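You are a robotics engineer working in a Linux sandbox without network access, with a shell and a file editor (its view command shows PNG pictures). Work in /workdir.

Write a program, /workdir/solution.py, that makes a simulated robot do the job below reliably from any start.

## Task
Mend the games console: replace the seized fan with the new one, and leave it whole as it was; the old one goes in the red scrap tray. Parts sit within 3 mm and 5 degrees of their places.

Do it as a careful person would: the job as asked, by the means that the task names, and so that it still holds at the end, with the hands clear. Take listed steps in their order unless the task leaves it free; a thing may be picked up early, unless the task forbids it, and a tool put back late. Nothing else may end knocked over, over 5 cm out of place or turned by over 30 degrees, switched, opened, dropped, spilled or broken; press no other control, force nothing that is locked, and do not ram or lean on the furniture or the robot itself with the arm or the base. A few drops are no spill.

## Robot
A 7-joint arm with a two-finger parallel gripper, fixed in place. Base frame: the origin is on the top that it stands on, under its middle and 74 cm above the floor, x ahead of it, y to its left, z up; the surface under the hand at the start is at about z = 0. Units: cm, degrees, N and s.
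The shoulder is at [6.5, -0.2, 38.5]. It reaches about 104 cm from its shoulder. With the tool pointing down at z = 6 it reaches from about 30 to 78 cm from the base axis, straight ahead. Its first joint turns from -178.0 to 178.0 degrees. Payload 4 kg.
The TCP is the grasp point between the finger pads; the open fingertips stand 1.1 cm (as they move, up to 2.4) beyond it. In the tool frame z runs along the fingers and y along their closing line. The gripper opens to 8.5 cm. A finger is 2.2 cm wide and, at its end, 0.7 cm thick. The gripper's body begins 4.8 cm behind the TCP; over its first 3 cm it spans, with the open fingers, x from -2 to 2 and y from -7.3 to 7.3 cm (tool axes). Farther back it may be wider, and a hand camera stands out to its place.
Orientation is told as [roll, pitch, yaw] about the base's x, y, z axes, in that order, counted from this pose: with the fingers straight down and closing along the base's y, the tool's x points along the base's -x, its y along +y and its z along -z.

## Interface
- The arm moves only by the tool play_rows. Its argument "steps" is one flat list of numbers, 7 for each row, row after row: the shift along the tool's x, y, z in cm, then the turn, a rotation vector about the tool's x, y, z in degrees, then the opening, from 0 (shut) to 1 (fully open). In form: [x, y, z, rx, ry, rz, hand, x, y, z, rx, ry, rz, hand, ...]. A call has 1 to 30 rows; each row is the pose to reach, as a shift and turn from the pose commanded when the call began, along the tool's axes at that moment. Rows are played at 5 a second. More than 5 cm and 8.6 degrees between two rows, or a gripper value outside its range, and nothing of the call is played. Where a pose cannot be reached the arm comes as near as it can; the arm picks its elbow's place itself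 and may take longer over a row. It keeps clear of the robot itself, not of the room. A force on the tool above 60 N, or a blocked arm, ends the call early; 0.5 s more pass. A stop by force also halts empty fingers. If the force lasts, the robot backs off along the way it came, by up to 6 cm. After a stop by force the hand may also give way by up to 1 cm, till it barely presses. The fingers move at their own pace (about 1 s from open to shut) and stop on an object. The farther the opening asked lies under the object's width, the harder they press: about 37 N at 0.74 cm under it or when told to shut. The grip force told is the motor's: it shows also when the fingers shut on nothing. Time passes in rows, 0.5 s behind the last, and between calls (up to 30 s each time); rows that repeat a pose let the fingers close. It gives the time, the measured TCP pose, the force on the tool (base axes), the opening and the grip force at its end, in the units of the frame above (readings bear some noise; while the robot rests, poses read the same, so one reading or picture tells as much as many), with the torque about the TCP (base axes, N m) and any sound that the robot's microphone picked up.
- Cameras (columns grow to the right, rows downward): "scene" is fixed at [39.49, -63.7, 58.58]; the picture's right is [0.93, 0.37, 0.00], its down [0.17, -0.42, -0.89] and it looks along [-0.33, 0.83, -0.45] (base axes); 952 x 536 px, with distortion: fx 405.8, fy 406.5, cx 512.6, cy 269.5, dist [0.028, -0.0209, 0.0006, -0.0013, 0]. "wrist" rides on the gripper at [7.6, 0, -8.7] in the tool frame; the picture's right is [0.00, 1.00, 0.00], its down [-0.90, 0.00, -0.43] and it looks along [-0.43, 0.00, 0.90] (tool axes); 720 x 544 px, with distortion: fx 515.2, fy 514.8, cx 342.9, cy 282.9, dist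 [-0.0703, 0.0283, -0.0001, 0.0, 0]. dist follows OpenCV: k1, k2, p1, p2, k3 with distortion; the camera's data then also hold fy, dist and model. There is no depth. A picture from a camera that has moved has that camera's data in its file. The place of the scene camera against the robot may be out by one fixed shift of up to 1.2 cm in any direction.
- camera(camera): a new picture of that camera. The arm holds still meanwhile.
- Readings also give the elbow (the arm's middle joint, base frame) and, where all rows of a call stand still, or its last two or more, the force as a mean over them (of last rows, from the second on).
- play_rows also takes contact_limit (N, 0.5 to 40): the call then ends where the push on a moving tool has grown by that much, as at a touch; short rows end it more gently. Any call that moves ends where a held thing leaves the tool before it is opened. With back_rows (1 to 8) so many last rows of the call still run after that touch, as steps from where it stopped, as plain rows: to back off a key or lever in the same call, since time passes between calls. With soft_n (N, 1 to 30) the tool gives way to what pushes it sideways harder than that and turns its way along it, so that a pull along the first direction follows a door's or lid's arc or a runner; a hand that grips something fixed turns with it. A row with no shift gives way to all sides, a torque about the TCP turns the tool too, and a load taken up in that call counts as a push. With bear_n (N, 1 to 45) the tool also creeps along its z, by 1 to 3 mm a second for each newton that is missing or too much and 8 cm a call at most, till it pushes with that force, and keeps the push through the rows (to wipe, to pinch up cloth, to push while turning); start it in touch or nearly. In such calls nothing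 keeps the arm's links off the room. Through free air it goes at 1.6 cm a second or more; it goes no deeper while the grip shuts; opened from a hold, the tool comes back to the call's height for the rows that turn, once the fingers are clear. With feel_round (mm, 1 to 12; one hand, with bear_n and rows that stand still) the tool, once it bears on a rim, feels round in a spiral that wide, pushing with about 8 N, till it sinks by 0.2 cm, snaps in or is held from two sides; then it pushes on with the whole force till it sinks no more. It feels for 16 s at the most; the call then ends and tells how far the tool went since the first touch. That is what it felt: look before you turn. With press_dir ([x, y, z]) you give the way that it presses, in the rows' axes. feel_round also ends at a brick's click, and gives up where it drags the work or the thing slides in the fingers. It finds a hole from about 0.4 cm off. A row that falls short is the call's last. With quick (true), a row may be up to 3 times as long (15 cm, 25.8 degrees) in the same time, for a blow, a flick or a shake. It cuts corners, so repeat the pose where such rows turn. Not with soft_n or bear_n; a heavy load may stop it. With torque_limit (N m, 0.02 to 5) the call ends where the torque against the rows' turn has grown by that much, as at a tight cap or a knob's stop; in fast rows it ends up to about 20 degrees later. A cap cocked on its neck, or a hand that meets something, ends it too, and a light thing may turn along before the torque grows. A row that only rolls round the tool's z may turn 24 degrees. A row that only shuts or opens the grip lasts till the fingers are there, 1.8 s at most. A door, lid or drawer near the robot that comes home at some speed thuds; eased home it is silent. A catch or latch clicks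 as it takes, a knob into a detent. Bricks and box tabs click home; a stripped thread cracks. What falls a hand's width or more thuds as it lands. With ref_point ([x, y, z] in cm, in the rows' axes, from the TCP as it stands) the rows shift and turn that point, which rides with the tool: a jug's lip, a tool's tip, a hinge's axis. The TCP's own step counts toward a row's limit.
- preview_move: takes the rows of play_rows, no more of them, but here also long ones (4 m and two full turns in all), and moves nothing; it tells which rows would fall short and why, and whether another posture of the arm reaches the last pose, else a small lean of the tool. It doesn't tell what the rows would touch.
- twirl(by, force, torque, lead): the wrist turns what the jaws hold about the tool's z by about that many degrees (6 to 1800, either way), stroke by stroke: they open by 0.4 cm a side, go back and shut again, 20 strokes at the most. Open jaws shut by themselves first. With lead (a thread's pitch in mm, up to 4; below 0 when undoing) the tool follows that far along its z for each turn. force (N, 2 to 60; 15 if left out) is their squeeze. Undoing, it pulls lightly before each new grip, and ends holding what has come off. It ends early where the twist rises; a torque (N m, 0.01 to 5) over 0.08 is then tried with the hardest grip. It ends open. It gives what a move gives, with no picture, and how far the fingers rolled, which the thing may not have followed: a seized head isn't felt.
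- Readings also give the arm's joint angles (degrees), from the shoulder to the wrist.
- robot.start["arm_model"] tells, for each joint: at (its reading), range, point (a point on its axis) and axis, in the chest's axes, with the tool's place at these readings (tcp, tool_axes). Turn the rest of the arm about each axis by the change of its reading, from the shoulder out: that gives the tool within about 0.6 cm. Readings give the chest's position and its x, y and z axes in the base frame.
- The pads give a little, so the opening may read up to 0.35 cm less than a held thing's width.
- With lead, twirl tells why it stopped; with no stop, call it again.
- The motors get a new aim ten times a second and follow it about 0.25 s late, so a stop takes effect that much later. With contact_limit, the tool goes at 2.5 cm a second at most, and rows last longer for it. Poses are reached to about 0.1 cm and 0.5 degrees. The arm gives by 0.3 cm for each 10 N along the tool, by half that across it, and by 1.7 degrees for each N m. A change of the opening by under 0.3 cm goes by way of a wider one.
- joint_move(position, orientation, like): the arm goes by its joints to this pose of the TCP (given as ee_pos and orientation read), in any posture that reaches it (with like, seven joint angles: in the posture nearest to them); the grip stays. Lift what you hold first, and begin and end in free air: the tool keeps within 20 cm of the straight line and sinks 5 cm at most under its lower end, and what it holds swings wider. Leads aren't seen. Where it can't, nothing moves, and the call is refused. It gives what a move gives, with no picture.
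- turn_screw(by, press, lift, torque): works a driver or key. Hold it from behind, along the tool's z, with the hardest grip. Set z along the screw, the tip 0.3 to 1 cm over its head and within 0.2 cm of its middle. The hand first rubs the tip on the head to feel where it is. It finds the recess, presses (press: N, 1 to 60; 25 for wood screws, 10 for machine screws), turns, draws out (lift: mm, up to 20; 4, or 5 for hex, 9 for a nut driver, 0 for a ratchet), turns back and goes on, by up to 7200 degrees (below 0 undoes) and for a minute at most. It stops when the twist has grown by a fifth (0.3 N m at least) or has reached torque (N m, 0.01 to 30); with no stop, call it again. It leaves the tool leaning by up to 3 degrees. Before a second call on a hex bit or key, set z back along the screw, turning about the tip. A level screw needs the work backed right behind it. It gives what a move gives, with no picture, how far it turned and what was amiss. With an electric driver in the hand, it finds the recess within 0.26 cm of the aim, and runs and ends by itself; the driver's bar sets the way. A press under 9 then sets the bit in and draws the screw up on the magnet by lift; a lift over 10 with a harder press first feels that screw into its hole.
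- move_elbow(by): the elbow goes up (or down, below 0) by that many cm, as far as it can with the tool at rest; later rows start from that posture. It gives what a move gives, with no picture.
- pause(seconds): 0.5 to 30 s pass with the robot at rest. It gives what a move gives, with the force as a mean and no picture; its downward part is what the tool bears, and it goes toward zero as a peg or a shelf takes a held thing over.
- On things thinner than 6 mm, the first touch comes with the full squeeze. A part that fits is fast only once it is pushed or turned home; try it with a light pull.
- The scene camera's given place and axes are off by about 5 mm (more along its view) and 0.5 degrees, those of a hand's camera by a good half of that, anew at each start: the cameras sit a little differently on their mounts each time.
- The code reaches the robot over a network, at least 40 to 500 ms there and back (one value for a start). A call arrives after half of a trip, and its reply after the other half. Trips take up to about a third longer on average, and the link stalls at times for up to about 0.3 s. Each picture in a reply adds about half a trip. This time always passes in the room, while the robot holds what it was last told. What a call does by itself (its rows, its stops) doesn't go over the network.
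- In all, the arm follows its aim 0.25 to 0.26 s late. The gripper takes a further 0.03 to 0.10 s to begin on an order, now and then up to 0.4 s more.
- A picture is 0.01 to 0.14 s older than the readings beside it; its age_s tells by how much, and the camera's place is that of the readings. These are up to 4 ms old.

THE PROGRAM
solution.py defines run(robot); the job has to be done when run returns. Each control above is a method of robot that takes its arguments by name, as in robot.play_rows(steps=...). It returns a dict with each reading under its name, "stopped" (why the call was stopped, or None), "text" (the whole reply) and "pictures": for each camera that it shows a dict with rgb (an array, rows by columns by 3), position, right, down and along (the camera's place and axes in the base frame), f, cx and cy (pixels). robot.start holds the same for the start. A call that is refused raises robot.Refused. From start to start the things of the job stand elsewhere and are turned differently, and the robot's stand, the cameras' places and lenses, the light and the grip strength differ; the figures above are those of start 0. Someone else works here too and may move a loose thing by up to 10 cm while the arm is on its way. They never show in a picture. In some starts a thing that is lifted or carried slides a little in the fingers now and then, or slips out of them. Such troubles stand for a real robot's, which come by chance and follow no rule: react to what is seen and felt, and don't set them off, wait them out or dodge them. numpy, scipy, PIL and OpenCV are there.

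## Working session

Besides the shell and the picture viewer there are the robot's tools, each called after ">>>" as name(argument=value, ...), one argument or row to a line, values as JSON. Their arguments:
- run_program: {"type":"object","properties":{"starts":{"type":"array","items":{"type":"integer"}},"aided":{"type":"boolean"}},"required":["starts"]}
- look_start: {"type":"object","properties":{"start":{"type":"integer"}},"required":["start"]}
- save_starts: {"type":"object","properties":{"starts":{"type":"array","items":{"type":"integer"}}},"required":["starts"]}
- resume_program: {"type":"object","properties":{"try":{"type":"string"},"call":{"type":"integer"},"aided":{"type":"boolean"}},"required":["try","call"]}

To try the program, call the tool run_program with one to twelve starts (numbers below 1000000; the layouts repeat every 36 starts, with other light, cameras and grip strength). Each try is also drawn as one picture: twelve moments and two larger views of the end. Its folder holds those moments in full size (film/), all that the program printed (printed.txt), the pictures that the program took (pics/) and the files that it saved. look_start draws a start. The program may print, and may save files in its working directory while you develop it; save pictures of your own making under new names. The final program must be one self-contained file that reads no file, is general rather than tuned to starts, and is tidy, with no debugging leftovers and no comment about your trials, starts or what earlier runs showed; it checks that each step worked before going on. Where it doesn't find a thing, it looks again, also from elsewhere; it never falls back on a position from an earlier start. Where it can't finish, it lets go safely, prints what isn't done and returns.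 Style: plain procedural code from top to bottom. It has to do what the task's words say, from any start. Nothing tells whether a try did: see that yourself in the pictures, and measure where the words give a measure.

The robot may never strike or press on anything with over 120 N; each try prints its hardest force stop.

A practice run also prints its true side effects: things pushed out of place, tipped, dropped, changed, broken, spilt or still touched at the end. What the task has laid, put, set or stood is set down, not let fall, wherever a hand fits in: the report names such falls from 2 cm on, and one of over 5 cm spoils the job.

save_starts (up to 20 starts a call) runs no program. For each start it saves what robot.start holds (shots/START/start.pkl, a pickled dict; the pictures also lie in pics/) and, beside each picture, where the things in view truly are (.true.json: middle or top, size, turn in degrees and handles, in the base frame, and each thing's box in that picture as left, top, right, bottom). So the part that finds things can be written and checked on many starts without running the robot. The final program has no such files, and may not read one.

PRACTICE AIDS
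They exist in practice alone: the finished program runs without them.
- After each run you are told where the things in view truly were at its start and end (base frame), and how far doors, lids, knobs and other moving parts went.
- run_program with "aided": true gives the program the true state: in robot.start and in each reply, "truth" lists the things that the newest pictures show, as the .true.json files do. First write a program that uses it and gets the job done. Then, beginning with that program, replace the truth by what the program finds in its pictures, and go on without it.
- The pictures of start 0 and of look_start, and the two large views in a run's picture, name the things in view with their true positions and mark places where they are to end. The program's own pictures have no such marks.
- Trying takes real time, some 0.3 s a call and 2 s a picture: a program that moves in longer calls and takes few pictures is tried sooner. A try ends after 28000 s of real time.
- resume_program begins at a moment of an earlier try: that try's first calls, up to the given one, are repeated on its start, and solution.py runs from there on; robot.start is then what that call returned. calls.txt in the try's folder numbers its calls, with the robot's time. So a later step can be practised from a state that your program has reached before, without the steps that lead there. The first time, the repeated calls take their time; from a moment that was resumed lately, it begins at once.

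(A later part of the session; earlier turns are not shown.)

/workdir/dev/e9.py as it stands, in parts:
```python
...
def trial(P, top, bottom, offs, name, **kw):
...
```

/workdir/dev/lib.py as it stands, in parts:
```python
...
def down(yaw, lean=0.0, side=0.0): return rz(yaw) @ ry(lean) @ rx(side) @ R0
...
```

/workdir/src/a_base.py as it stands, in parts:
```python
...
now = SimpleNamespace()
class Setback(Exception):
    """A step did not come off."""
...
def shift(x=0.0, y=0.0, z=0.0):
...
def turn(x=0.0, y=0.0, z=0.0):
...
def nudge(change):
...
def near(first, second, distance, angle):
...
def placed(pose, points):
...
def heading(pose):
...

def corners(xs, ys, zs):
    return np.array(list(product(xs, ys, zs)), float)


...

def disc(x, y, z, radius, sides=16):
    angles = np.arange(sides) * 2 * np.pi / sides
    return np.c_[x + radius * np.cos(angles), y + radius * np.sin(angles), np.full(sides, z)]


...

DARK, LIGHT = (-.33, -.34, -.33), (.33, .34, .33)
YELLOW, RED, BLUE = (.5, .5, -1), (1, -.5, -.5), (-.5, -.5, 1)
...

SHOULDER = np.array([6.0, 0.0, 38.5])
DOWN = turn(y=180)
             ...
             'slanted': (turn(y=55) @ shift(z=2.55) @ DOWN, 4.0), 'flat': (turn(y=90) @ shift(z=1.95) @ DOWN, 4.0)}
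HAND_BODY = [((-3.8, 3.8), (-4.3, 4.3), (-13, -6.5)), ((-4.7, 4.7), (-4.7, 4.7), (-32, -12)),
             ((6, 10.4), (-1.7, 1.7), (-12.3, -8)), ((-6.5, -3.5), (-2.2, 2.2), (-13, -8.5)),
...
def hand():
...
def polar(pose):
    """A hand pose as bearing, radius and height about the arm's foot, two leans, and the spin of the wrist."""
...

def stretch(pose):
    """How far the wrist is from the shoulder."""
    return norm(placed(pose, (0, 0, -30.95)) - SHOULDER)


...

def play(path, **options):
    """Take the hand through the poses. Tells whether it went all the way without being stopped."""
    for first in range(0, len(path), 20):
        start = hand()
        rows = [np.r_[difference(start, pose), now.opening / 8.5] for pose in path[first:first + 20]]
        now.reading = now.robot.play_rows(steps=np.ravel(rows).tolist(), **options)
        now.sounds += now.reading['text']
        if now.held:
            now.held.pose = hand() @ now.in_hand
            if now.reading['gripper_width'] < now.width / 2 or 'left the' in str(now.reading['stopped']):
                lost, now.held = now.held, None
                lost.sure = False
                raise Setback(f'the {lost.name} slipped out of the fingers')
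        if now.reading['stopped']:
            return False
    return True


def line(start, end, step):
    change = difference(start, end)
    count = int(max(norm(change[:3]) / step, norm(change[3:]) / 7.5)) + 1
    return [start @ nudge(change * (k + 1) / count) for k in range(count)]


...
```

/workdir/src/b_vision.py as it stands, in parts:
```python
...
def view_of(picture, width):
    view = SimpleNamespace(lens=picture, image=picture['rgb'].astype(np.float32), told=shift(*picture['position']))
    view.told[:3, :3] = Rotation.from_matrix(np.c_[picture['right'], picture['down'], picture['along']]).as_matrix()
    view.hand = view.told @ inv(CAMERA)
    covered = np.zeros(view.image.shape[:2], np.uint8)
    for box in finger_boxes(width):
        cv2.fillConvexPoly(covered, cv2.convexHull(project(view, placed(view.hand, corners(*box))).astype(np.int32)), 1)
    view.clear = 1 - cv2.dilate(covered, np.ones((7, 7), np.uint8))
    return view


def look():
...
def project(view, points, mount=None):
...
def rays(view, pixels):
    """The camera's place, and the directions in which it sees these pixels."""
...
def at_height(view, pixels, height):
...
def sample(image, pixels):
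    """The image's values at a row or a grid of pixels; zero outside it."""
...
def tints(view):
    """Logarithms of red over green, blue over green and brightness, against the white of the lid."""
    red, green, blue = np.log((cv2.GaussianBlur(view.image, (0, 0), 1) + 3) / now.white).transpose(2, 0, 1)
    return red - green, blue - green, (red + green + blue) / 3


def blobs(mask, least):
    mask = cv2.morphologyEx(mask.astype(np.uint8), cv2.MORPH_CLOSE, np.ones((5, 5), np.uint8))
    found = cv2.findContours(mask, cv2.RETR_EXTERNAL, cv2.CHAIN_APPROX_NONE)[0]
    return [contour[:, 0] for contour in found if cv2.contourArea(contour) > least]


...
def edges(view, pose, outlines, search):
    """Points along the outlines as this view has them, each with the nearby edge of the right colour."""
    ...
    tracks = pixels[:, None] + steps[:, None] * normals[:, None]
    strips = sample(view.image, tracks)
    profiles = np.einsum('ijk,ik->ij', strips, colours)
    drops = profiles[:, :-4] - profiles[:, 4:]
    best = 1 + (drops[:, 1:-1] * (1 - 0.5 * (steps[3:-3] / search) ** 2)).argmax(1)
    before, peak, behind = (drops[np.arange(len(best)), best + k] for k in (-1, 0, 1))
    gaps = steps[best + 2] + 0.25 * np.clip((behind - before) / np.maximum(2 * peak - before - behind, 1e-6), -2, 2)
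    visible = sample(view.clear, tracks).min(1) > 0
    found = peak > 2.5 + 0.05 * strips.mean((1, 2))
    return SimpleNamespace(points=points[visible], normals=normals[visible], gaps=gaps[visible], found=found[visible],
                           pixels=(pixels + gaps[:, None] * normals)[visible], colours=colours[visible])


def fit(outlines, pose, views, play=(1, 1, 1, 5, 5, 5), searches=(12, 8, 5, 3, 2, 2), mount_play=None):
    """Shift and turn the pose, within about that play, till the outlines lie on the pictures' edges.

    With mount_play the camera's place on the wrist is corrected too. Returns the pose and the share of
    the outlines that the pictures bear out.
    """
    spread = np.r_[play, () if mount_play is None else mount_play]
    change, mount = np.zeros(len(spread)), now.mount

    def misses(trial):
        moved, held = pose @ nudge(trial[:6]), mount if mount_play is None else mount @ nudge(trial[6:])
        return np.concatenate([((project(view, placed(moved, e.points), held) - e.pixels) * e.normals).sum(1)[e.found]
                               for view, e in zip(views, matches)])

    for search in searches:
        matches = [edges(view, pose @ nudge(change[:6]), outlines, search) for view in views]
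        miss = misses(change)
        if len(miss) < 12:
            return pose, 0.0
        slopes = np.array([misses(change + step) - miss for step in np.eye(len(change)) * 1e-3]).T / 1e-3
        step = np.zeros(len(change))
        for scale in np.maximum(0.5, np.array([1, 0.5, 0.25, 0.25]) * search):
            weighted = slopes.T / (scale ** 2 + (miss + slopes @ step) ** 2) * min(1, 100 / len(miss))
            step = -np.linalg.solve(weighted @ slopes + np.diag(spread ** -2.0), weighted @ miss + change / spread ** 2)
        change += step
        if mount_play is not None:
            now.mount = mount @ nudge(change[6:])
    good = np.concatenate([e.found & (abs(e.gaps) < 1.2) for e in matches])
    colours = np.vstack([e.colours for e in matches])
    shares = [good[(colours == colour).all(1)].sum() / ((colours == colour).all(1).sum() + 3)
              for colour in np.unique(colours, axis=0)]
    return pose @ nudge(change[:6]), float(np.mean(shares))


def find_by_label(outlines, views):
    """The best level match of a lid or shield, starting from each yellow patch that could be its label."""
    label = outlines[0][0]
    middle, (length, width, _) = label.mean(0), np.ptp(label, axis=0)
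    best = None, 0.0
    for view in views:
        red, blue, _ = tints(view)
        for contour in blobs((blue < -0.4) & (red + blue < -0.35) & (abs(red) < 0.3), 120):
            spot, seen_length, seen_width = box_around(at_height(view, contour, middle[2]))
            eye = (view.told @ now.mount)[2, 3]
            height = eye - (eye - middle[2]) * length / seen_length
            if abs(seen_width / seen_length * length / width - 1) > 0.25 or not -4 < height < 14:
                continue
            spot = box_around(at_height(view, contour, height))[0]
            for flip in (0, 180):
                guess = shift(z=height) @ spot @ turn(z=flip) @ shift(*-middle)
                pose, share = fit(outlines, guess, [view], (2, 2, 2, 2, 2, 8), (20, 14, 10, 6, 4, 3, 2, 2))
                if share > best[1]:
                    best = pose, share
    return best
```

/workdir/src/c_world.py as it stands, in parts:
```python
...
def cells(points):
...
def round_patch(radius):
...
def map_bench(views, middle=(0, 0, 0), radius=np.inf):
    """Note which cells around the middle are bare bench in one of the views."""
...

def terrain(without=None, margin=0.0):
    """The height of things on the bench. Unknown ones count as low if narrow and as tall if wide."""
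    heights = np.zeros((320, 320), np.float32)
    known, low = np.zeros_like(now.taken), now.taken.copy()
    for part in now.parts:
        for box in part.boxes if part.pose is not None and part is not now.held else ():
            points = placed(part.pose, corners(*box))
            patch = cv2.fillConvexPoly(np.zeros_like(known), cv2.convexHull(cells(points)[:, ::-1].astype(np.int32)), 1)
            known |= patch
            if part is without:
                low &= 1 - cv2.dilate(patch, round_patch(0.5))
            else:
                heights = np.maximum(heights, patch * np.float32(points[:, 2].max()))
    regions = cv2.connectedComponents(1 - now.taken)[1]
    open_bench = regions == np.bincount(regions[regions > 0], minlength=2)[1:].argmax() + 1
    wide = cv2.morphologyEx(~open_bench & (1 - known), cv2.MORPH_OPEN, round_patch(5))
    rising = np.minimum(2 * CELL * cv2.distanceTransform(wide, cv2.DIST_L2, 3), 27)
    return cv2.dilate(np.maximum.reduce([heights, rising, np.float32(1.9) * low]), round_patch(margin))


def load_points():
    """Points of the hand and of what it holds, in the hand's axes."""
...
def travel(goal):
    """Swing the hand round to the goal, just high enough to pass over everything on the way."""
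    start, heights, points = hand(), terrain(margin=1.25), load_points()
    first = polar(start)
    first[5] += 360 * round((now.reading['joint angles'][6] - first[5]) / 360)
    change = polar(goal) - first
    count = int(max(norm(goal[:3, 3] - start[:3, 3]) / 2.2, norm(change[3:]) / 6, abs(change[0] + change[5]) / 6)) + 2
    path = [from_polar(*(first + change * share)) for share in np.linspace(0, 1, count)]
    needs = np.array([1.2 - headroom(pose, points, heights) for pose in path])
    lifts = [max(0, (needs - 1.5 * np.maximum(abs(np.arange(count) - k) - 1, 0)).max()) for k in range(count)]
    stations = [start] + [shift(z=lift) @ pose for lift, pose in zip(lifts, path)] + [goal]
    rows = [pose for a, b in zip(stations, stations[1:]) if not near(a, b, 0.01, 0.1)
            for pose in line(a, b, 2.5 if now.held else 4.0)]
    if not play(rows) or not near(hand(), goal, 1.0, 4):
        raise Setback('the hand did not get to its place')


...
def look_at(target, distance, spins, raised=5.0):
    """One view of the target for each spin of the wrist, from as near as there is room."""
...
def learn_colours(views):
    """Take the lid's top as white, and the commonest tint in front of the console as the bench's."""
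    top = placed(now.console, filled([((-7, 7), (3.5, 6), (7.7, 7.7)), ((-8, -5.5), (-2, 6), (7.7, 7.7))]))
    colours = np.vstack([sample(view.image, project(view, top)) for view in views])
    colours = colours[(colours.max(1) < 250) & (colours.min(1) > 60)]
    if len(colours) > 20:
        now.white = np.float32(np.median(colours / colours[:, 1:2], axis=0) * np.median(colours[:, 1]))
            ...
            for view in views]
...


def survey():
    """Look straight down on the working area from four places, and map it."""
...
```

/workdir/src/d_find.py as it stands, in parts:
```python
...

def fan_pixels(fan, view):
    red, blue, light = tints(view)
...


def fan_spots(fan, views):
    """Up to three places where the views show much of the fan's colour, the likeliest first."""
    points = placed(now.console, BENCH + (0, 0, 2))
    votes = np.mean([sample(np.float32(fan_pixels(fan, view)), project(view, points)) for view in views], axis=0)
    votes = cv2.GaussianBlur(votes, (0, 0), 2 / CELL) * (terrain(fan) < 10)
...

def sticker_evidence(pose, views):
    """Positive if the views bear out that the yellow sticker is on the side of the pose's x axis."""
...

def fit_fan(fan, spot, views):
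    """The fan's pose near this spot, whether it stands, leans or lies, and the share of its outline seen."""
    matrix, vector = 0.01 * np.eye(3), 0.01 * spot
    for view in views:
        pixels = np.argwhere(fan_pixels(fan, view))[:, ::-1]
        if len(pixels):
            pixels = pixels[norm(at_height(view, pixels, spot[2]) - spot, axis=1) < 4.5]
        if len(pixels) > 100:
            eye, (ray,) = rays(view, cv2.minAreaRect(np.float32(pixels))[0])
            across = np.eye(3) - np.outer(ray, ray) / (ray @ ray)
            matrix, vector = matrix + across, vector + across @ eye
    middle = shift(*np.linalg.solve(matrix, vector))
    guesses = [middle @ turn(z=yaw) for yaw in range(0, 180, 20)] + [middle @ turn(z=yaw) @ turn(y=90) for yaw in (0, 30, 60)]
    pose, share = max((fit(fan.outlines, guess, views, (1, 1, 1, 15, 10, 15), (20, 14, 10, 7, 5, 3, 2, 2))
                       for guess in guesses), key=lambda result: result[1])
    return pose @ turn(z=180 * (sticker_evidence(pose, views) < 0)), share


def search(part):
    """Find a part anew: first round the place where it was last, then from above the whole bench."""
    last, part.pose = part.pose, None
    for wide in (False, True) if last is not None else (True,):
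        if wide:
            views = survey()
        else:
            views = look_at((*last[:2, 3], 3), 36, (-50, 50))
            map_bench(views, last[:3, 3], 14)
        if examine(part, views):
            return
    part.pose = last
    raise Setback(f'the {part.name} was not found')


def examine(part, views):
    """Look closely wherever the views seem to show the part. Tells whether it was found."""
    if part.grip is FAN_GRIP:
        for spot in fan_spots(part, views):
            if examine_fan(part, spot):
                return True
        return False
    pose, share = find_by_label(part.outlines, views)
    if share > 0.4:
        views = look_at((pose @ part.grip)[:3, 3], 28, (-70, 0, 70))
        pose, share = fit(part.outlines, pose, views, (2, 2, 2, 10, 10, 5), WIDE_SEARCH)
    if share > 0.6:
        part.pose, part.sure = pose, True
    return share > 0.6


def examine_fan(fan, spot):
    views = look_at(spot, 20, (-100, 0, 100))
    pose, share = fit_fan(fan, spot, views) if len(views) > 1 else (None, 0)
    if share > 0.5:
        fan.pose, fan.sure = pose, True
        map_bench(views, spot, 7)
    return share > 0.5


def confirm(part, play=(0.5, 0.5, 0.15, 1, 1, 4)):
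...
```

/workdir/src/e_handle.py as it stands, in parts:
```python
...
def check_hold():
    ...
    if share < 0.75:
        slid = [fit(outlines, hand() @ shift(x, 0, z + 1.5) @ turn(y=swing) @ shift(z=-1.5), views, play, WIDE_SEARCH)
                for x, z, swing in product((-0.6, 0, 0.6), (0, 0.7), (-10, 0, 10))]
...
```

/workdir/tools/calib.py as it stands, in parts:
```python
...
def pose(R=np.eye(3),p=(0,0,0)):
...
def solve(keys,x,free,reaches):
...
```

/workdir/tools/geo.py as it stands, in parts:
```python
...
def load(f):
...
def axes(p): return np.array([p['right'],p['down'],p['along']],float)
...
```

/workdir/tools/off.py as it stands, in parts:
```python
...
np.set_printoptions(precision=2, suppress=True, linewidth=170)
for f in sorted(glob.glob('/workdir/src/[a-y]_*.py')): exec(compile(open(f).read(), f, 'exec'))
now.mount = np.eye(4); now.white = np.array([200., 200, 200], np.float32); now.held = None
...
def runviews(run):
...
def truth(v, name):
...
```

```bash
cd /workdir && cp -r src src_v1 && python - <<'EOF'
def sub(p, a, b, n=1):
    s=open(p).read(); assert s.count(a)>=1, (p,a); assert n==0 or s.count(a)==n, (p,a,s.count(a)); open(p,'w').write(s.replace(a,b))
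def cut(p, a, b, new):
    s=open(p).read(); i=s.index(a); j=s.index(b,i) if b else len(s); open(p,'w').write(s[:i]+new+s[j:])
A,B,C,D,E,F=['src/'+x for x in ('a_base.py','b_vision.py','c_world.py','d_find.py','e_handle.py','f_job.py')]
cut(A,"DARK, LIGHT =","WIDE_SEARCH",'''# Colours are weights on a picture's red, green and blue, and on a fourth layer that marks what is brown.
DARK, LIGHT, BROWN = (-.33, -.34, -.33, 0), (.33, .34, .33, 0), (0, 0, 0, 1)
YELLOW, RED, BLUE = (.5, .5, -1, 0), (1, -.5, -.5, 0), (-.5, -.5, 1, 0)

''')
cut(A,"SHOULDER = ","HAND_BODY",'''# The room that a thing takes up, as boxes with their x, y and z ranges.
LID_BOXES = [((-8.8, 8.8), (-6.8, 6.8), (3.2, 7.8)), ((-4.7, 4.7), (-1.2, 2.2), (7.7, 9.3))]
SHIELD_BOXES = [((-7.3, 7.3), (-4.8, 4.8), (4.6, 5.6)), ((-1.6, 1.6), (-0.1, 0.1), (5.5, 7.2))]
FAN_BOXES = [((-0.6, 0.6), (-2, 2), (-2, 2))]
TRAY_BOXES = open_box(5.5, 4.5, 0.4, 0.4, 2.5)
CASE_BOXES = open_box(8.8, 6.8, 0.6, 1.5, 3.8) + [((-10, 10), (-7.5, 7.5), (0, 1.3)), ((-4.1, 0.2), (-2.1, 2.1), (0, 3.3))]
CASE_BOXES += [(xs, (side * near_y, side * far_y), (0, top)) for side in (-1, 1) for xs, near_y, far_y, top in
               (((-6.6, -5.8), 3.4, 4.2, 6.2), ((2.2, 3), 3.4, 4.2, 6.2), ((4.9, 6.7), 4.5, 5.1, 2.7), ((5.4, 7), 1.5, 2.3, 3.3))]

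SHOULDER = np.array([6.0, 0.0, 38.5])
DOWN = turn(y=180)
CAMERA = shift(7.6, 0, -8.7) @ turn(y=-25.5) @ turn(z=90)

# A grip is the hand's pose in the part's axes. A fan is held by two edges or by its faces, at various slants.
LID_GRIP = shift(0, 0.5, 8.0) @ turn(y=8) @ DOWN @ shift(z=-2.3)
SHIELD_GRIP = shift(0, 0, 5.85) @ turn(y=8) @ DOWN @ shift(z=-2.4)
FAN_GRIP = shift(z=2.7) @ DOWN
FAN_GRIPS = [(FAN_GRIP, 4.0)]
FAN_GRIPS += [(turn(y=slant) @ shift(z=np.interp(abs(slant), (0, 55, 90), (2.7, 2.55, 1.95))) @ DOWN, 4.0)
              for slant in (-70, -45, -20, 20, 40, 55, 70, 90)]
FAN_GRIPS += [(turn(x=slant) @ turn(z=90) @ shift(z=2.7 + abs(slant) / 90) @ DOWN, 1.2) for slant in (-22, 0, 22, 45)]

''')
sub(A,'''def disc(''','''def open_box(x, y, wall, floor, rim):
    """The floor and the four walls of a box that reaches so far to either side."""
    walls = [((side * x, side * (x - wall)), (-y, y), (0, rim)) for side in (-1, 1)]
    walls += [((-x, x), (side * y, side * (y - wall)), (0, rim)) for side in (-1, 1)]
    return [((-x, x), (-y, y), (0, floor))] + walls


def disc(''')
sub(A,'''def corners(''','''def lean(pose):
    """How far a hand at this pose is from pointing straight down."""
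    return np.degrees(np.arccos(np.clip(-pose[2, 2], -1, 1)))


def corners(''')
cut(A,"def stretch(","def play(",'''def arm_for(pose):
    """How far the wrist is from the shoulder, and the angle of the last joint, with the elbow up."""
    wrist = placed(pose, (0, 0, -30.95)) - SHOULDER
    stretch, side = norm(wrist), np.cross((0, 0, 1), wrist) / norm(wrist[:2])
    bend = np.arccos(np.clip((stretch ** 2 + 31.43 ** 2 - 42.08 ** 2) / (2 * stretch * 31.43), -1, 1))
    hinge = np.cross(Rotation.from_rotvec(side * bend).apply(wrist / stretch), pose[:3, 2])
    hinge = hinge * np.sign(hinge @ side) + 0.1 * side
    return stretch, np.degrees(np.arctan2(-hinge @ pose[:3, 0], -hinge @ pose[:3, 1]))


def reachable(pose):
    stretch, roll = arm_for(pose)
    return 27 < stretch < 72.3 and abs(roll) < 145


def holds(width):
    return max(width - 0.5, 0.1) < now.reading['gripper_width'] < width + 0.35


''')
sub(A,"if now.reading['gripper_width'] < now.width / 2 or 'left the' in str(now.reading['stopped']):","if not holds(now.width) or 'left the tool' in str(now.reading['stopped']):")
EOF
cat > /tmp/a.py <<'EOF'
exec(open('tools/off.py').read())
import re
rows=[]
for f in glob.glob('runs/022*/log.txt'):
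    for l in open(f):
        m=re.match(r'\s+[\d.]+ play_ (\[.*?\]) (\[.*?\]) F .* J \[(.*?)\]',l)
        if m:
            now.reading={'ee_pos':eval(m[1]),'orientation':eval(m[2])}; J=np.array(m[3].split(),float); h=hand()
            rows.append(np.r_[J[2],J[4],J[5],J[6],arm_for(h)[1],polar(h)[3:]])
R=np.array(rows); d=(R[:,3]-R[:,4]+180)%360-180
for lo,hi in ((0,5),(5,15),(15,25),(25,35),(35,50),(50,90)):
    k=(abs(R[:,0])>=lo)&(abs(R[:,0])<hi); print(lo,hi,k.sum(),np.percentile(abs(d[k]),[50,95,100]))
print(R[abs(R[:,5])>25][:20])
EOF
python /tmp/a.py
```

```text
0 5 144 [ 16.11  58.12 160.15]
5 15 215 [ 31.47 161.94 170.22]
15 25 66 [ 90.87 175.82 179.78]
25 35 81 [ 26.19 153.56 169.81]
35 50 47 [ 27.95 162.25 167.45]
50 90 65 [ 32.53 173.54 178.4 ]
[[ -23.     99.     54.      6.   -174.22  -30.06   17.37  117.87]
 [ -22.    102.     53.      5.   -171.92  -29.52   18.31  119.46]
 [ -22.    104.     53.      4.   -169.7   -28.94   18.48  119.53]
 [ -22.    104.     53.      4.   -169.77  -28.84   18.43  119.56]
 [ -21.     72.     65.    -68.     56.23  -42.05    8.33   14.28]
 [  -4.     52.     77.   -152.    149.7   -55.36   -2.42  -91.53]
 [  -4.     52.     77.   -153.    149.88  -55.47   -2.26  -91.35]
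 [  -4.     52.     76.   -153.    150.19  -55.18   -1.93  -90.93]
 [  -4.     52.     75.   -153.    150.49  -55.28   -1.88  -91.02]
 [  -4.     52.     75.   -153.    150.51  -55.28   -1.88  -91.02]
 [  -5.     50.     79.   -152.    148.81  -55.05   -5.01  -93.22]]
```

```bash
cd /workdir && cat > tools/ed.py <<'EOF'
def sub(p, a, b, n=1):
    s=open(p).read(); assert s.count(a)>=1, (p,a); assert n==0 or s.count(a)==n, (p,a,s.count(a)); open(p,'w').write(s.replace(a,b))
def cut(p, a, b, new):
    s=open(p).read(); i=s.index(a); j=s.index(b,i) if b else len(s); open(p,'w').write(s[:i]+new+s[j:])
A,B,C,D,E,F=['/workdir/src/'+x for x in ('a_base.py','b_vision.py','c_world.py','d_find.py','e_handle.py','f_job.py')]
EOF
python - <<'EOF'
exec(open('/workdir/tools/ed.py').read())
cut(A,"def arm_for(","def holds(",'''def arm_for(pose):
    """With the elbow up: how far the wrist is from the shoulder, how far it is bent back, and the last joint's angle."""
    wrist = placed(pose, (0, 0, -30.95)) - SHOULDER
    stretch, side = norm(wrist), np.cross((0, 0, 1), wrist) / norm(wrist[:2])
    bend = np.arccos(np.clip((stretch ** 2 + 31.43 ** 2 - 42.08 ** 2) / (2 * stretch * 31.43), -1, 1))
    hinge = np.cross(Rotation.from_rotvec(side * bend).apply(wrist / stretch), pose[:3, 2])
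    back = -hinge @ side
    hinge += max(0, 0.1 + back) * side
    return stretch, back, np.degrees(np.arctan2(hinge @ pose[:3, 0], -hinge @ pose[:3, 1]))


def reachable(pose):
    stretch, back, roll = arm_for(pose)
    return 27 < stretch < 72.3 and back < 0.25 and abs(roll) < 148


''')
EOF
sed -i 's/arm_for(h)\[1\]/arm_for(h)[2]/' /tmp/a.py; python /tmp/a.py
```

```text
0 5 144 [ 2.79 15.07 50.79]
5 15 215 [ 6.68 14.68 47.58]
15 25 66 [16.12 97.36 99.19]
25 35 81 [22.7  37.07 81.43]
35 50 47 [25.62 68.82 70.56]
50 90 65 [27.82 33.49 51.15]
[[ -23.     99.     54.      6.     15.99  -30.06   17.37  117.87]
 [ -22.    102.     53.      5.     17.16  -29.52   18.31  119.46]
 [ -22.    104.     53.      4.     17.23  -28.94   18.48  119.53]
 [ -22.    104.     53.      4.     17.37  -28.84   18.43  119.56]
 [ -21.     72.     65.    -68.    -60.05  -42.05    8.33   14.28]
 [  -4.     52.     77.   -152.   -150.79  -55.36   -2.42  -91.53]
 [  -4.     52.     77.   -153.   -150.98  -55.47   -2.26  -91.35]
 [  -4.     52.     76.   -153.   -151.39  -55.18   -1.93  -90.93]
 [  -4.     52.     75.   -153.   -151.69  -55.28   -1.88  -91.02]
 [  -4.     52.     75.   -153.   -151.71  -55.28   -1.88  -91.02]
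 [  -5.     50.     79.   -152.   -149.68  -55.05   -5.01  -93.22]]
```

```bash
cd /workdir && python - <<'EOF'
exec(open('/workdir/tools/ed.py').read())
sub(A,"abs(roll) < 148","abs(roll) < 145")
# ---- vision
sub(B,'''    view.clear = 1 - cv2.dilate(covered, np.ones((7, 7), np.uint8))
''','''    view.clear = 1 - cv2.dilate(covered, np.ones((7, 7), np.uint8))
    view.image = np.dstack([view.image, cv2.GaussianBlur(np.float32(100) * coloured(view, BROWN), (0, 0), 1)])
''')
sub(B,"cv2.GaussianBlur(view.image, (0, 0), 1) + 3","cv2.GaussianBlur(view.image[..., :3], (0, 0), 1) + 3")
sub(B,'''def blobs(''','''def coloured(view, colour):
    """The pixels that have the colour of the new fan or of the seized one."""
    red, blue, light = tints(view)
    if colour == BLUE:
        mask = (blue - red > 0.7) & (blue > 0.25)
    else:
        mask = (light < -1.1) & (blue - red < -0.08) & (red > -0.05) & (red < 0.45)
    return cv2.morphologyEx(view.clear * mask, cv2.MORPH_OPEN, np.ones((3, 3), np.uint8))


def blobs(''')
sub(B,"strips.mean((1, 2))","strips[..., :3].mean((1, 2))")
# ---- world
cut(C,"def terrain(","    regions =",'''def footprint(points):
    ring = cv2.convexHull(cells(points)[:, ::-1].astype(np.int32))
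    return cv2.fillConvexPoly(np.zeros_like(now.taken), ring, 1)


def terrain(without=None, margin=0.0, unknown=1.9):
    """The height of things on the bench. Unknown ones count as low if narrow and as tall if wide."""
    heights, known = np.zeros((320, 320), np.float32), np.zeros_like(now.taken)
    for part in now.parts:
        for box in part.boxes if part.pose is not None and part is not now.held else ():
            points = placed(part.pose, corners(*box))
            if part is without:
                known |= cv2.dilate(footprint(points), round_patch(0.5))
            else:
                known |= footprint(points)
                heights = np.maximum(heights, footprint(points) * np.float32(points[:, 2].max()))
''')
sub(C,"np.float32(1.9) * low]","np.float32(unknown) * (now.taken > known)]")
cut(C,"    start, heights, points = hand(), terrain(margin=1.25)","    count = int(",'''    if abs(now.reading['joint angles'][2]) > 28 and hand()[2, 3] > 7 and not now.held:
        now.reading = now.robot.move_elbow(by=20)
    start, heights, points = hand(), terrain(margin=1.25), load_points()
    first, last = polar(start), polar(goal)
    first[5] += 360 * round((now.reading['joint angles'][6] - first[5]) / 360)
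    last[5] += 360 * round((arm_for(goal)[2] - last[5]) / 360)
    change = last - first
''')
sub(C,"sample(view.image, project(view, top))","sample(view.image, project(view, top))[:, :3]")
# ---- finding
cut(D,"def fan_pixels(","def fan_spots(","")
sub(D,"fan_pixels(fan, view)), project","coloured(view, fan.colour)), project")
cut(D,"def fit_fan(","def search(",'''def fit_fan(fan, spot, views):
    """The fan's pose near this spot, whether it stands, leans or lies, and the share of its outline seen."""
    matrix, vector, sights = 0.01 * np.eye(3), 0.01 * spot, []
    for view in views:
        patches = [patch for patch in blobs(coloured(view, fan.colour), 150)
                   if norm(at_height(view, patch, spot[2]).mean(0) - spot) < 4]
        if patches:
            eye, (ray,) = rays(view, cv2.minAreaRect(np.vstack(patches))[0])
            across = np.eye(3) - np.outer(ray, ray) / (ray @ ray)
            matrix, vector = matrix + across, vector + across @ eye
            sights.append(rays(view, np.vstack(patches)))
    if len(sights) < 2:
        return None, 0.0
    middle, turns, misfit = np.linalg.solve(matrix, vector), Rotation.random(4000, 0).as_matrix(), 0
    for eye, ring in sights:
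        directions = disc(0, 0, 0, 1) @ np.linalg.svd([middle - eye])[2][::-1]
        widths = np.ptp(ring @ directions.T * norm(middle - eye) ** 2 / (ring @ (middle - eye))[:, None], axis=0)
        own = abs(directions @ turns)
        misfit += abs(own @ (1.2, 3.3, 3.3) + 0.7 * norm(own[..., 1:], axis=2) - widths).sum(1)
    guesses = [shift(*middle) @ turn(*Rotation.from_matrix(turns[k]).as_rotvec(degrees=True)) for k in misfit.argsort()[:12]]
    pose, share = max((fit(fan.outlines, guess, views, (1, 1, 1, 15, 15, 15), (14, 10, 7, 5, 4, 3, 2, 2))
                       for guess in guesses), key=lambda result: result[1])
    return pose @ turn(z=180 * (sticker_evidence(pose, views) < 0)), share


''')
sub(D,"fit_fan(fan, spot, views) if len(views) > 1 else (None, 0)","fit_fan(fan, spot, views)")
EOF
cat > tools/fanfit.py <<'EOF'
exec(open('/workdir/tools/off.py').read())
def fan(c): return SimpleNamespace(colour=c, outlines=[(FAN_SHAPE, c, 99)])
def rerun(r):
    V=runviews(r)
    for v in V: v.image[...,3]=cv2.GaussianBlur(np.float32(100) * coloured(v, BROWN), (0, 0), 1)
    return V
if __name__=='__main__':
  for pat in sys.argv[1:]:
    for r in sorted(glob.glob('/workdir/runs/'+pat)):
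        r=r.split('/')[-1]; V=rerun(r); k=0
        while k<len(V)-2:
            if all('examine_fan' in v.d.get('tag','') for v in V[k:k+3]):
                vs=V[k:k+3]
                for nm,c in (('new fan',BLUE),('seized fan',BROWN)):
                    t=[truth(v,nm) for v in vs if truth(v,nm)]
                    if not t: continue
                    t=t[0]; cen=np.array(t['centre'])
                    if norm((vs[1].hand[:3,3]-cen)[:2])>4: continue
                    t0=time.time(); p,s=fit_fan(fan(c),cen*(1,1,0)+(0.5,-0.4,2),vs)
                    if p is None: print(r,k,nm,'none'); continue
                    n=p[:3,0]; e=np.degrees(np.arcsin(n[2])); roll=np.degrees(np.arctan2(p[2,1],p[2,2]))
                    print(r,k,nm,'err',p[:3,3]-cen,'az %.1f el %.1f roll %.1f'%(np.degrees(np.arctan2(n[1],n[0])),e,(roll+45)%90-45),'| yaw',t['yaw'],'tilt',t['tilt'],'share %.2f  %.1fs'%(s,time.time()-t0))
                k+=3
            else: k+=1
EOF
python tools/fanfit.py '019*' '020*' '022*'
```

```text
022_start0 9 new fan err [-0.09 -0.04 -0.  ] az 14.3 el -0.2 roll -0.4 | yaw 14.0 tilt 0 share 0.84  0.6s
022_start11 9 new fan err [-0.04 -0.    0.01] az 49.1 el 84.7 roll -23.0 | yaw -43.0 tilt 90 share 0.81  0.5s
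022_start11 14 new fan err [-0.02  0.01  0.04] az -179.0 el 0.4 roll 0.8 | yaw -179.0 tilt 0 share 0.82  0.5s
022_start11 25 seized fan err [-0.01  0.03  0.04] az -91.1 el 1.3 roll 35.8 | yaw -90.0 tilt 38 share 0.58  0.5s
022_start11 35 seized fan err [ 0.01 -0.01 -0.03] az -90.3 el -0.6 roll 36.5 | yaw -90.0 tilt 38 share 0.48  0.5s
022_start11 40 seized fan err [0.02 0.03 0.03] az -91.1 el 0.7 roll 35.7 | yaw -90.0 tilt 38 share 0.57  0.5s
022_start11 50 seized fan err [0.01 0.03 0.03] az -90.9 el 0.6 roll 36.0 | yaw -90.0 tilt 38 share 0.54  0.5s
022_start11 55 seized fan err [0.02 0.03 0.07] az -90.9 el 0.9 roll 35.6 | yaw -90.0 tilt 38 share 0.60  0.5s
022_start11 65 seized fan err [0.01 0.04 0.09] az -90.9 el 0.6 roll 35.6 | yaw -90.0 tilt 38 share 0.52  0.5s
022_start11 70 seized fan err [0.02 0.02 0.07] az -90.8 el 1.1 roll 35.5 | yaw -90.0 tilt 38 share 0.59  0.5s
022_start11 80 seized fan err [0.01 0.03 0.05] az -90.9 el 0.6 roll 35.7 | yaw -90.0 tilt 38 share 0.50  0.5s
022_start11 85 seized fan err [0.02 0.01 0.  ] az -91.1 el 0.7 roll 36.1 | yaw -90.0 tilt 38 share 0.56  0.5s
022_start11 95 seized fan err [0.01 0.05 0.05] az -90.9 el 1.0 roll 35.5 | yaw -90.0 tilt 38 share 0.54  0.5s
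022_start13 9 new fan err [-0.09  0.04 -0.02] az 95.2 el 0.4 roll 0.1 | yaw 95.0 tilt 0 share 0.85  0.5s
022_start2 9 new fan err [-0.05 -0.06 -0.08] az -113.3 el -0.5 roll 14.3 | yaw -113.0 tilt 14 share 0.88  0.6s
022_start3 9 new fan err [-0.08 -0.04 -0.02] az -49.9 el -0.1 roll -0.1 | yaw -50.0 tilt 0 share 0.86  0.5s
022_start5 9 new fan err [-0.01 -0.09 -0.01] az 70.0 el -0.2 roll -0.3 | yaw 70.0 tilt 0 share 0.96  0.5s
022_start5 23 new fan err [-0.08 -0.11  0.01] az -48.9 el -0.1 roll -0.6 | yaw -49.0 tilt 0 share 0.90  0.5s
```

```bash
cd /workdir && python - <<'EOF'
exec(open('/workdir/tools/ed.py').read())
sub(B,'''def fit(outlines, pose, views, play=(1, 1, 1, 5, 5, 5), searches=(12, 8, 5, 3, 2, 2), mount_play=None):
    """Shift and turn the pose, within about that play, till the outlines lie on the pictures' edges.

    With mount_play the camera's place on the wrist is corrected too. Returns the pose and the share of
    the outlines that the pictures bear out.
    """
    spread = np.r_[play, () if mount_play is None else mount_play]
    change, mount = np.zeros(len(spread)), now.mount

    def misses(trial):
        moved, held = pose @ nudge(trial[:6]), mount if mount_play is None else mount @ nudge(trial[6:])
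        return np.concatenate([((project(view, placed(moved, e.points), held) - e.pixels) * e.normals).sum(1)[e.found]
                               for view, e in zip(views, matches)])

    for search in searches:
        matches = [edges(view, pose @ nudge(change[:6]), outlines, search) for view in views]
''','''def fit(outlines, pose, views, play, searches=WIDE_SEARCH, axes=None, mount_play=None):
    """Shift and turn the pose, within about that play, till the outlines lie on the pictures' edges.

    The play counts in the pose's own axes unless others are given. With mount_play the camera's place on
    the wrist is corrected too. Returns the pose and the share of the outlines that the pictures bear out.
    """
    spread = np.r_[play, () if mount_play is None else mount_play]
    change, mount, axes = np.zeros(len(spread)), now.mount, pose if axes is None else axes

    def moved(trial):
        return axes @ nudge(trial[:6]) @ inv(axes) @ pose

    def misses(trial):
        tried, camera = moved(trial), mount if mount_play is None else mount @ nudge(trial[6:])
        return np.concatenate([((project(view, placed(tried, e.points), camera) - e.pixels) * e.normals).sum(1)[e.found]
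                               for view, e in zip(views, matches)])

    for search in searches:
        matches = [edges(view, moved(change), outlines, search) for view in views]
''')
sub(B,"    return pose @ nudge(change[:6]), float(np.mean(shares))","    return moved(change), float(np.mean(shares))")
sub(B,'''def find_by_label(''','''def overlap(first, second):
    """The area that the convex hulls of two sets of pixels share, against the area that they cover."""
    first, second = cv2.convexHull(np.float32(first)), cv2.convexHull(np.float32(second))
    shared = cv2.intersectConvexConvex(first, second)[0]
    return shared / (cv2.contourArea(first) + cv2.contourArea(second) - shared)


def find_by_label(''')
cut(D,"def fit_fan(","def search(",'''def fit_fan(fan, spot, views):
    """The fan's pose near this spot, however it stands, leans or lies, and how well that covers its colour."""
    matrix, vector, sights = 0.01 * np.eye(3), 0.01 * spot, []
    for view in views:
        patches = [patch for patch in blobs(coloured(view, fan.colour), 150)
                   if norm(at_height(view, patch, spot[2]).mean(0) - spot) < 4]
        if patches:
            sights.append((view, np.vstack(patches)))
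            eye, (ray,) = rays(view, cv2.minAreaRect(np.vstack(patches))[0])
            across = np.eye(3) - np.outer(ray, ray) / (ray @ ray)
            matrix, vector = matrix + across, vector + across @ eye
    if len(sights) < 2:
        return None, 0.0
    middle, turns, misfit = np.linalg.solve(matrix, vector), Rotation.random(4000, 0), 0
    for view, pixels in sights:
        eye, ring = rays(view, pixels)
        directions = disc(0, 0, 0, 1) @ np.linalg.svd([middle - eye])[2][::-1]
        widths = np.ptp(ring @ directions.T * norm(middle - eye) ** 2 / (ring @ (middle - eye))[:, None], axis=0)
        own = abs(directions @ turns.as_matrix())
        misfit += abs(own @ (1.2, 3.3, 3.3) + 0.7 * norm(own[..., 1:], axis=2) - widths).sum(1)
    guesses = [shift(*middle) @ turn(*vector) for vector in turns.as_rotvec(degrees=True)[misfit.argsort()[:12]]]
    pose = max((fit(fan.outlines, guess, views, (1, 1, 1, 15, 15, 15), WIDE_SEARCH[1:]) for guess in guesses),
               key=lambda result: result[1])[0]
    if pose[2, 3] < 0.8:
        pose = shift(*pose[:2, 3], 0.6) @ turn(z=heading(pose @ turn(z=90))) @ turn(z=-90) @ turn(y=-90)
    cover = np.mean([overlap(pixels, project(view, placed(pose, FAN_SHAPE))) for view, pixels in sights])
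    return pose @ turn(z=180 * (sticker_evidence(pose, views) < 0)), cover


''')
cut(D,"def search(",None,'''def search(part):
    """Find a part anew: first round the place where it was last, then from above the whole bench."""
    last, part.pose = part.pose, None
    try:
        if (last is None or not examine(part, look_at((*last[:2, 3], 3), 36, (-50, 50)))) and not examine(part, survey()):
            raise Setback(f'the {part.name} was not found')
    finally:
        part.pose = last if part.pose is None else part.pose


def examine(part, views):
    """Look closely wherever the views seem to show the part. Tells whether it was found."""
    if part.colour:
        return any(examine_fan(part, spot) for spot in fan_spots(part, views))
    pose, share = find_by_label(part.outlines, views)
    if share > 0.4:
        views = look_at((pose @ part.grip)[:3, 3], 28, (-70, 0, 70))
        pose, share = fit(part.outlines, pose, views, (2, 2, 2, 10, 10, 5))
    if share > 0.6:
        part.pose, part.sure = pose, True
    return share > 0.6


def examine_fan(fan, spot):
    views = look_at(spot, 20, (-100, 0, 100))
    pose, cover = fit_fan(fan, spot, views)
    if cover > 0.65:
        fan.pose, fan.sure = pose, True
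        map_bench(views, spot, 7)
    return cover > 0.65


def confirm(part):
    """Check with a new picture that the part is where it is thought to be, and refine its pose."""
    play = (0.5, 0.5, 0.01, 0.05, 0.05, 4) if part.colour else (0.5, 0.5, 0.15, 1, 1, 4)
    pose, share = fit(part.outlines, part.pose, [look()], play, axes=shift(*part.pose[:3, 3]))
    part.sure = share > (0.3 if part.colour else 0.5) and near(pose, part.pose, 0.6 if part.colour else 1.2, 10)
    if not part.sure:
        raise Setback(f'the {part.name} is not where it was')
    part.pose = pose
''')
EOF
python - <<'EOF'
s=open('/workdir/tools/fanfit.py').read()
s=s.replace("if all('examine_fan' in v.d.get('tag','') for v in V[k:k+3]):","if all('examine_fan' in v.d.get('tag','') or 'tag' not in v.d and 10<v.hand[2,3]<16 for v in V[k:k+3]):")
open('/workdir/tools/fanfit.py','w').write(s)
EOF
python tools/fanfit.py '019*' '020*' '022*' | awk '!(/seized/ && c++>2)'
```

```text
022_start0 9 new fan err [-0.09 -0.04 -0.01] az 14.3 el -0.2 roll -0.4 | yaw 14.0 tilt 0 share 0.94  0.5s
022_start11 9 new fan err [-0.04  0.    0.  ] az 26.1 el 90.0 roll 0.0 | yaw -43.0 tilt 90 share 0.95  0.5s
022_start11 14 new fan err [-0.02  0.01  0.04] az -179.0 el 0.4 roll 0.9 | yaw -179.0 tilt 0 share 0.95  0.5s
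022_start11 25 seized fan err [-0.01  0.03  0.04] az -91.1 el 1.3 roll 35.8 | yaw -90.0 tilt 38 share 0.93  0.5s
022_start11 35 seized fan err [ 0.01 -0.01 -0.03] az -90.3 el -0.6 roll 36.6 | yaw -90.0 tilt 38 share 0.90  0.5s
022_start11 40 seized fan err [0.02 0.03 0.03] az -91.1 el 0.7 roll 35.6 | yaw -90.0 tilt 38 share 0.91  0.5s
022_start13 9 new fan err [-0.09  0.04 -0.02] az 95.2 el 0.4 roll 0.1 | yaw 95.0 tilt 0 share 0.95  0.5s
022_start2 9 new fan err [-0.05 -0.06 -0.08] az -113.3 el -0.5 roll 14.4 | yaw -113.0 tilt 14 share 0.97  0.5s
022_start3 9 new fan err [-0.08 -0.04 -0.02] az -49.9 el -0.1 roll -0.1 | yaw -50.0 tilt 0 share 0.95  0.5s
022_start5 9 new fan err [-0.01 -0.09 -0.01] az 70.0 el -0.2 roll -0.3 | yaw 70.0 tilt 0 share 0.95  0.5s
022_start5 23 new fan err [-0.08 -0.11  0.01] az -48.9 el -0.1 roll -0.6 | yaw -49.0 tilt 0 share 0.96  0.5s
```

```bash
cd /workdir && ls runs | tr '\n' ' '; ls runs/020_start15 2>/dev/null | head -30 | tr '\n' ' '; python - <<'EOF'
import pickle,glob
r=sorted(glob.glob('/workdir/runs/020*'))[0]
for f in sorted(glob.glob(r+'/v*.pkl')):
    d=pickle.load(open(f,'rb')); print(list(d), d.get('tag'), d['pic']['position'])
EOF
```

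```text
002_start1 004_start1 005_start1 006_start1 007_start1 008_start1 009_start1 010_start1 011_start1 012_start1 013_start1 014_start1 015_start1 016_start1 017_start1 018_start1 019_start0 019_start19 020_start11 020_start12 020_start13 020_start14 020_start16 020_start18 020_start2 020_start28 020_start32 020_start7 020_start8 020_start9 021_start1 022_start0 022_start11 022_start13 022_start2 022_start3 022_start5 023_start11 ['pic', 'width', 'mount', 'white', 'console', 'truth', 'held', 'in_hand', 'tag'] find_console<run [19.07 47.47 50.5 ]
['pic', 'width', 'mount', 'white', 'console', 'truth', 'held', 'in_hand', 'tag'] survey<run [30.01 68.31 48.  ]
['pic', 'width', 'mount', 'white', 'console', 'truth', 'held', 'in_hand', 'tag'] survey<run [29.98 44.02 48.02]
['pic', 'width', 'mount', 'white', 'console', 'truth', 'held', 'in_hand', 'tag'] survey<run [ 1.92 44.07 47.73]
['pic', 'width', 'mount', 'white', 'console', 'truth', 'held', 'in_hand', 'tag'] survey<run [ 1.87 68.31 48.05]
['pic', 'width', 'mount', 'white', 'console', 'truth', 'held', 'in_hand', 'tag'] look_at<calibrate [12.72 66.84 33.13]
['pic', 'width', 'mount', 'white', 'console', 'truth', 'held', 'in_hand', 'tag'] look_at<calibrate [16.38 72.16 33.73]
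['pic', 'width', 'mount', 'white', 'console', 'truth', 'held', 'in_hand', 'tag'] look_at<calibrate [28.5  69.5  33.81]
['pic', 'width', 'mount', 'white', 'console', 'truth', 'held', 'in_hand', 'tag'] look_at<calibrate [30.02 62.95 32.92]
['pic', 'width', 'mount', 'white', 'console', 'truth', 'held', 'in_hand', 'tag'] look_at<run [19.36 40.46 19.59]
['pic', 'width', 'mount', 'white', 'console', 'truth', 'held', 'in_hand', 'tag'] look_at<run [14.4  49.74 19.09]
['pic', 'width', 'mount', 'white', 'console', 'truth', 'held', 'in_hand', 'tag'] look_at<run [ 6.01 42.68 19.31]
```

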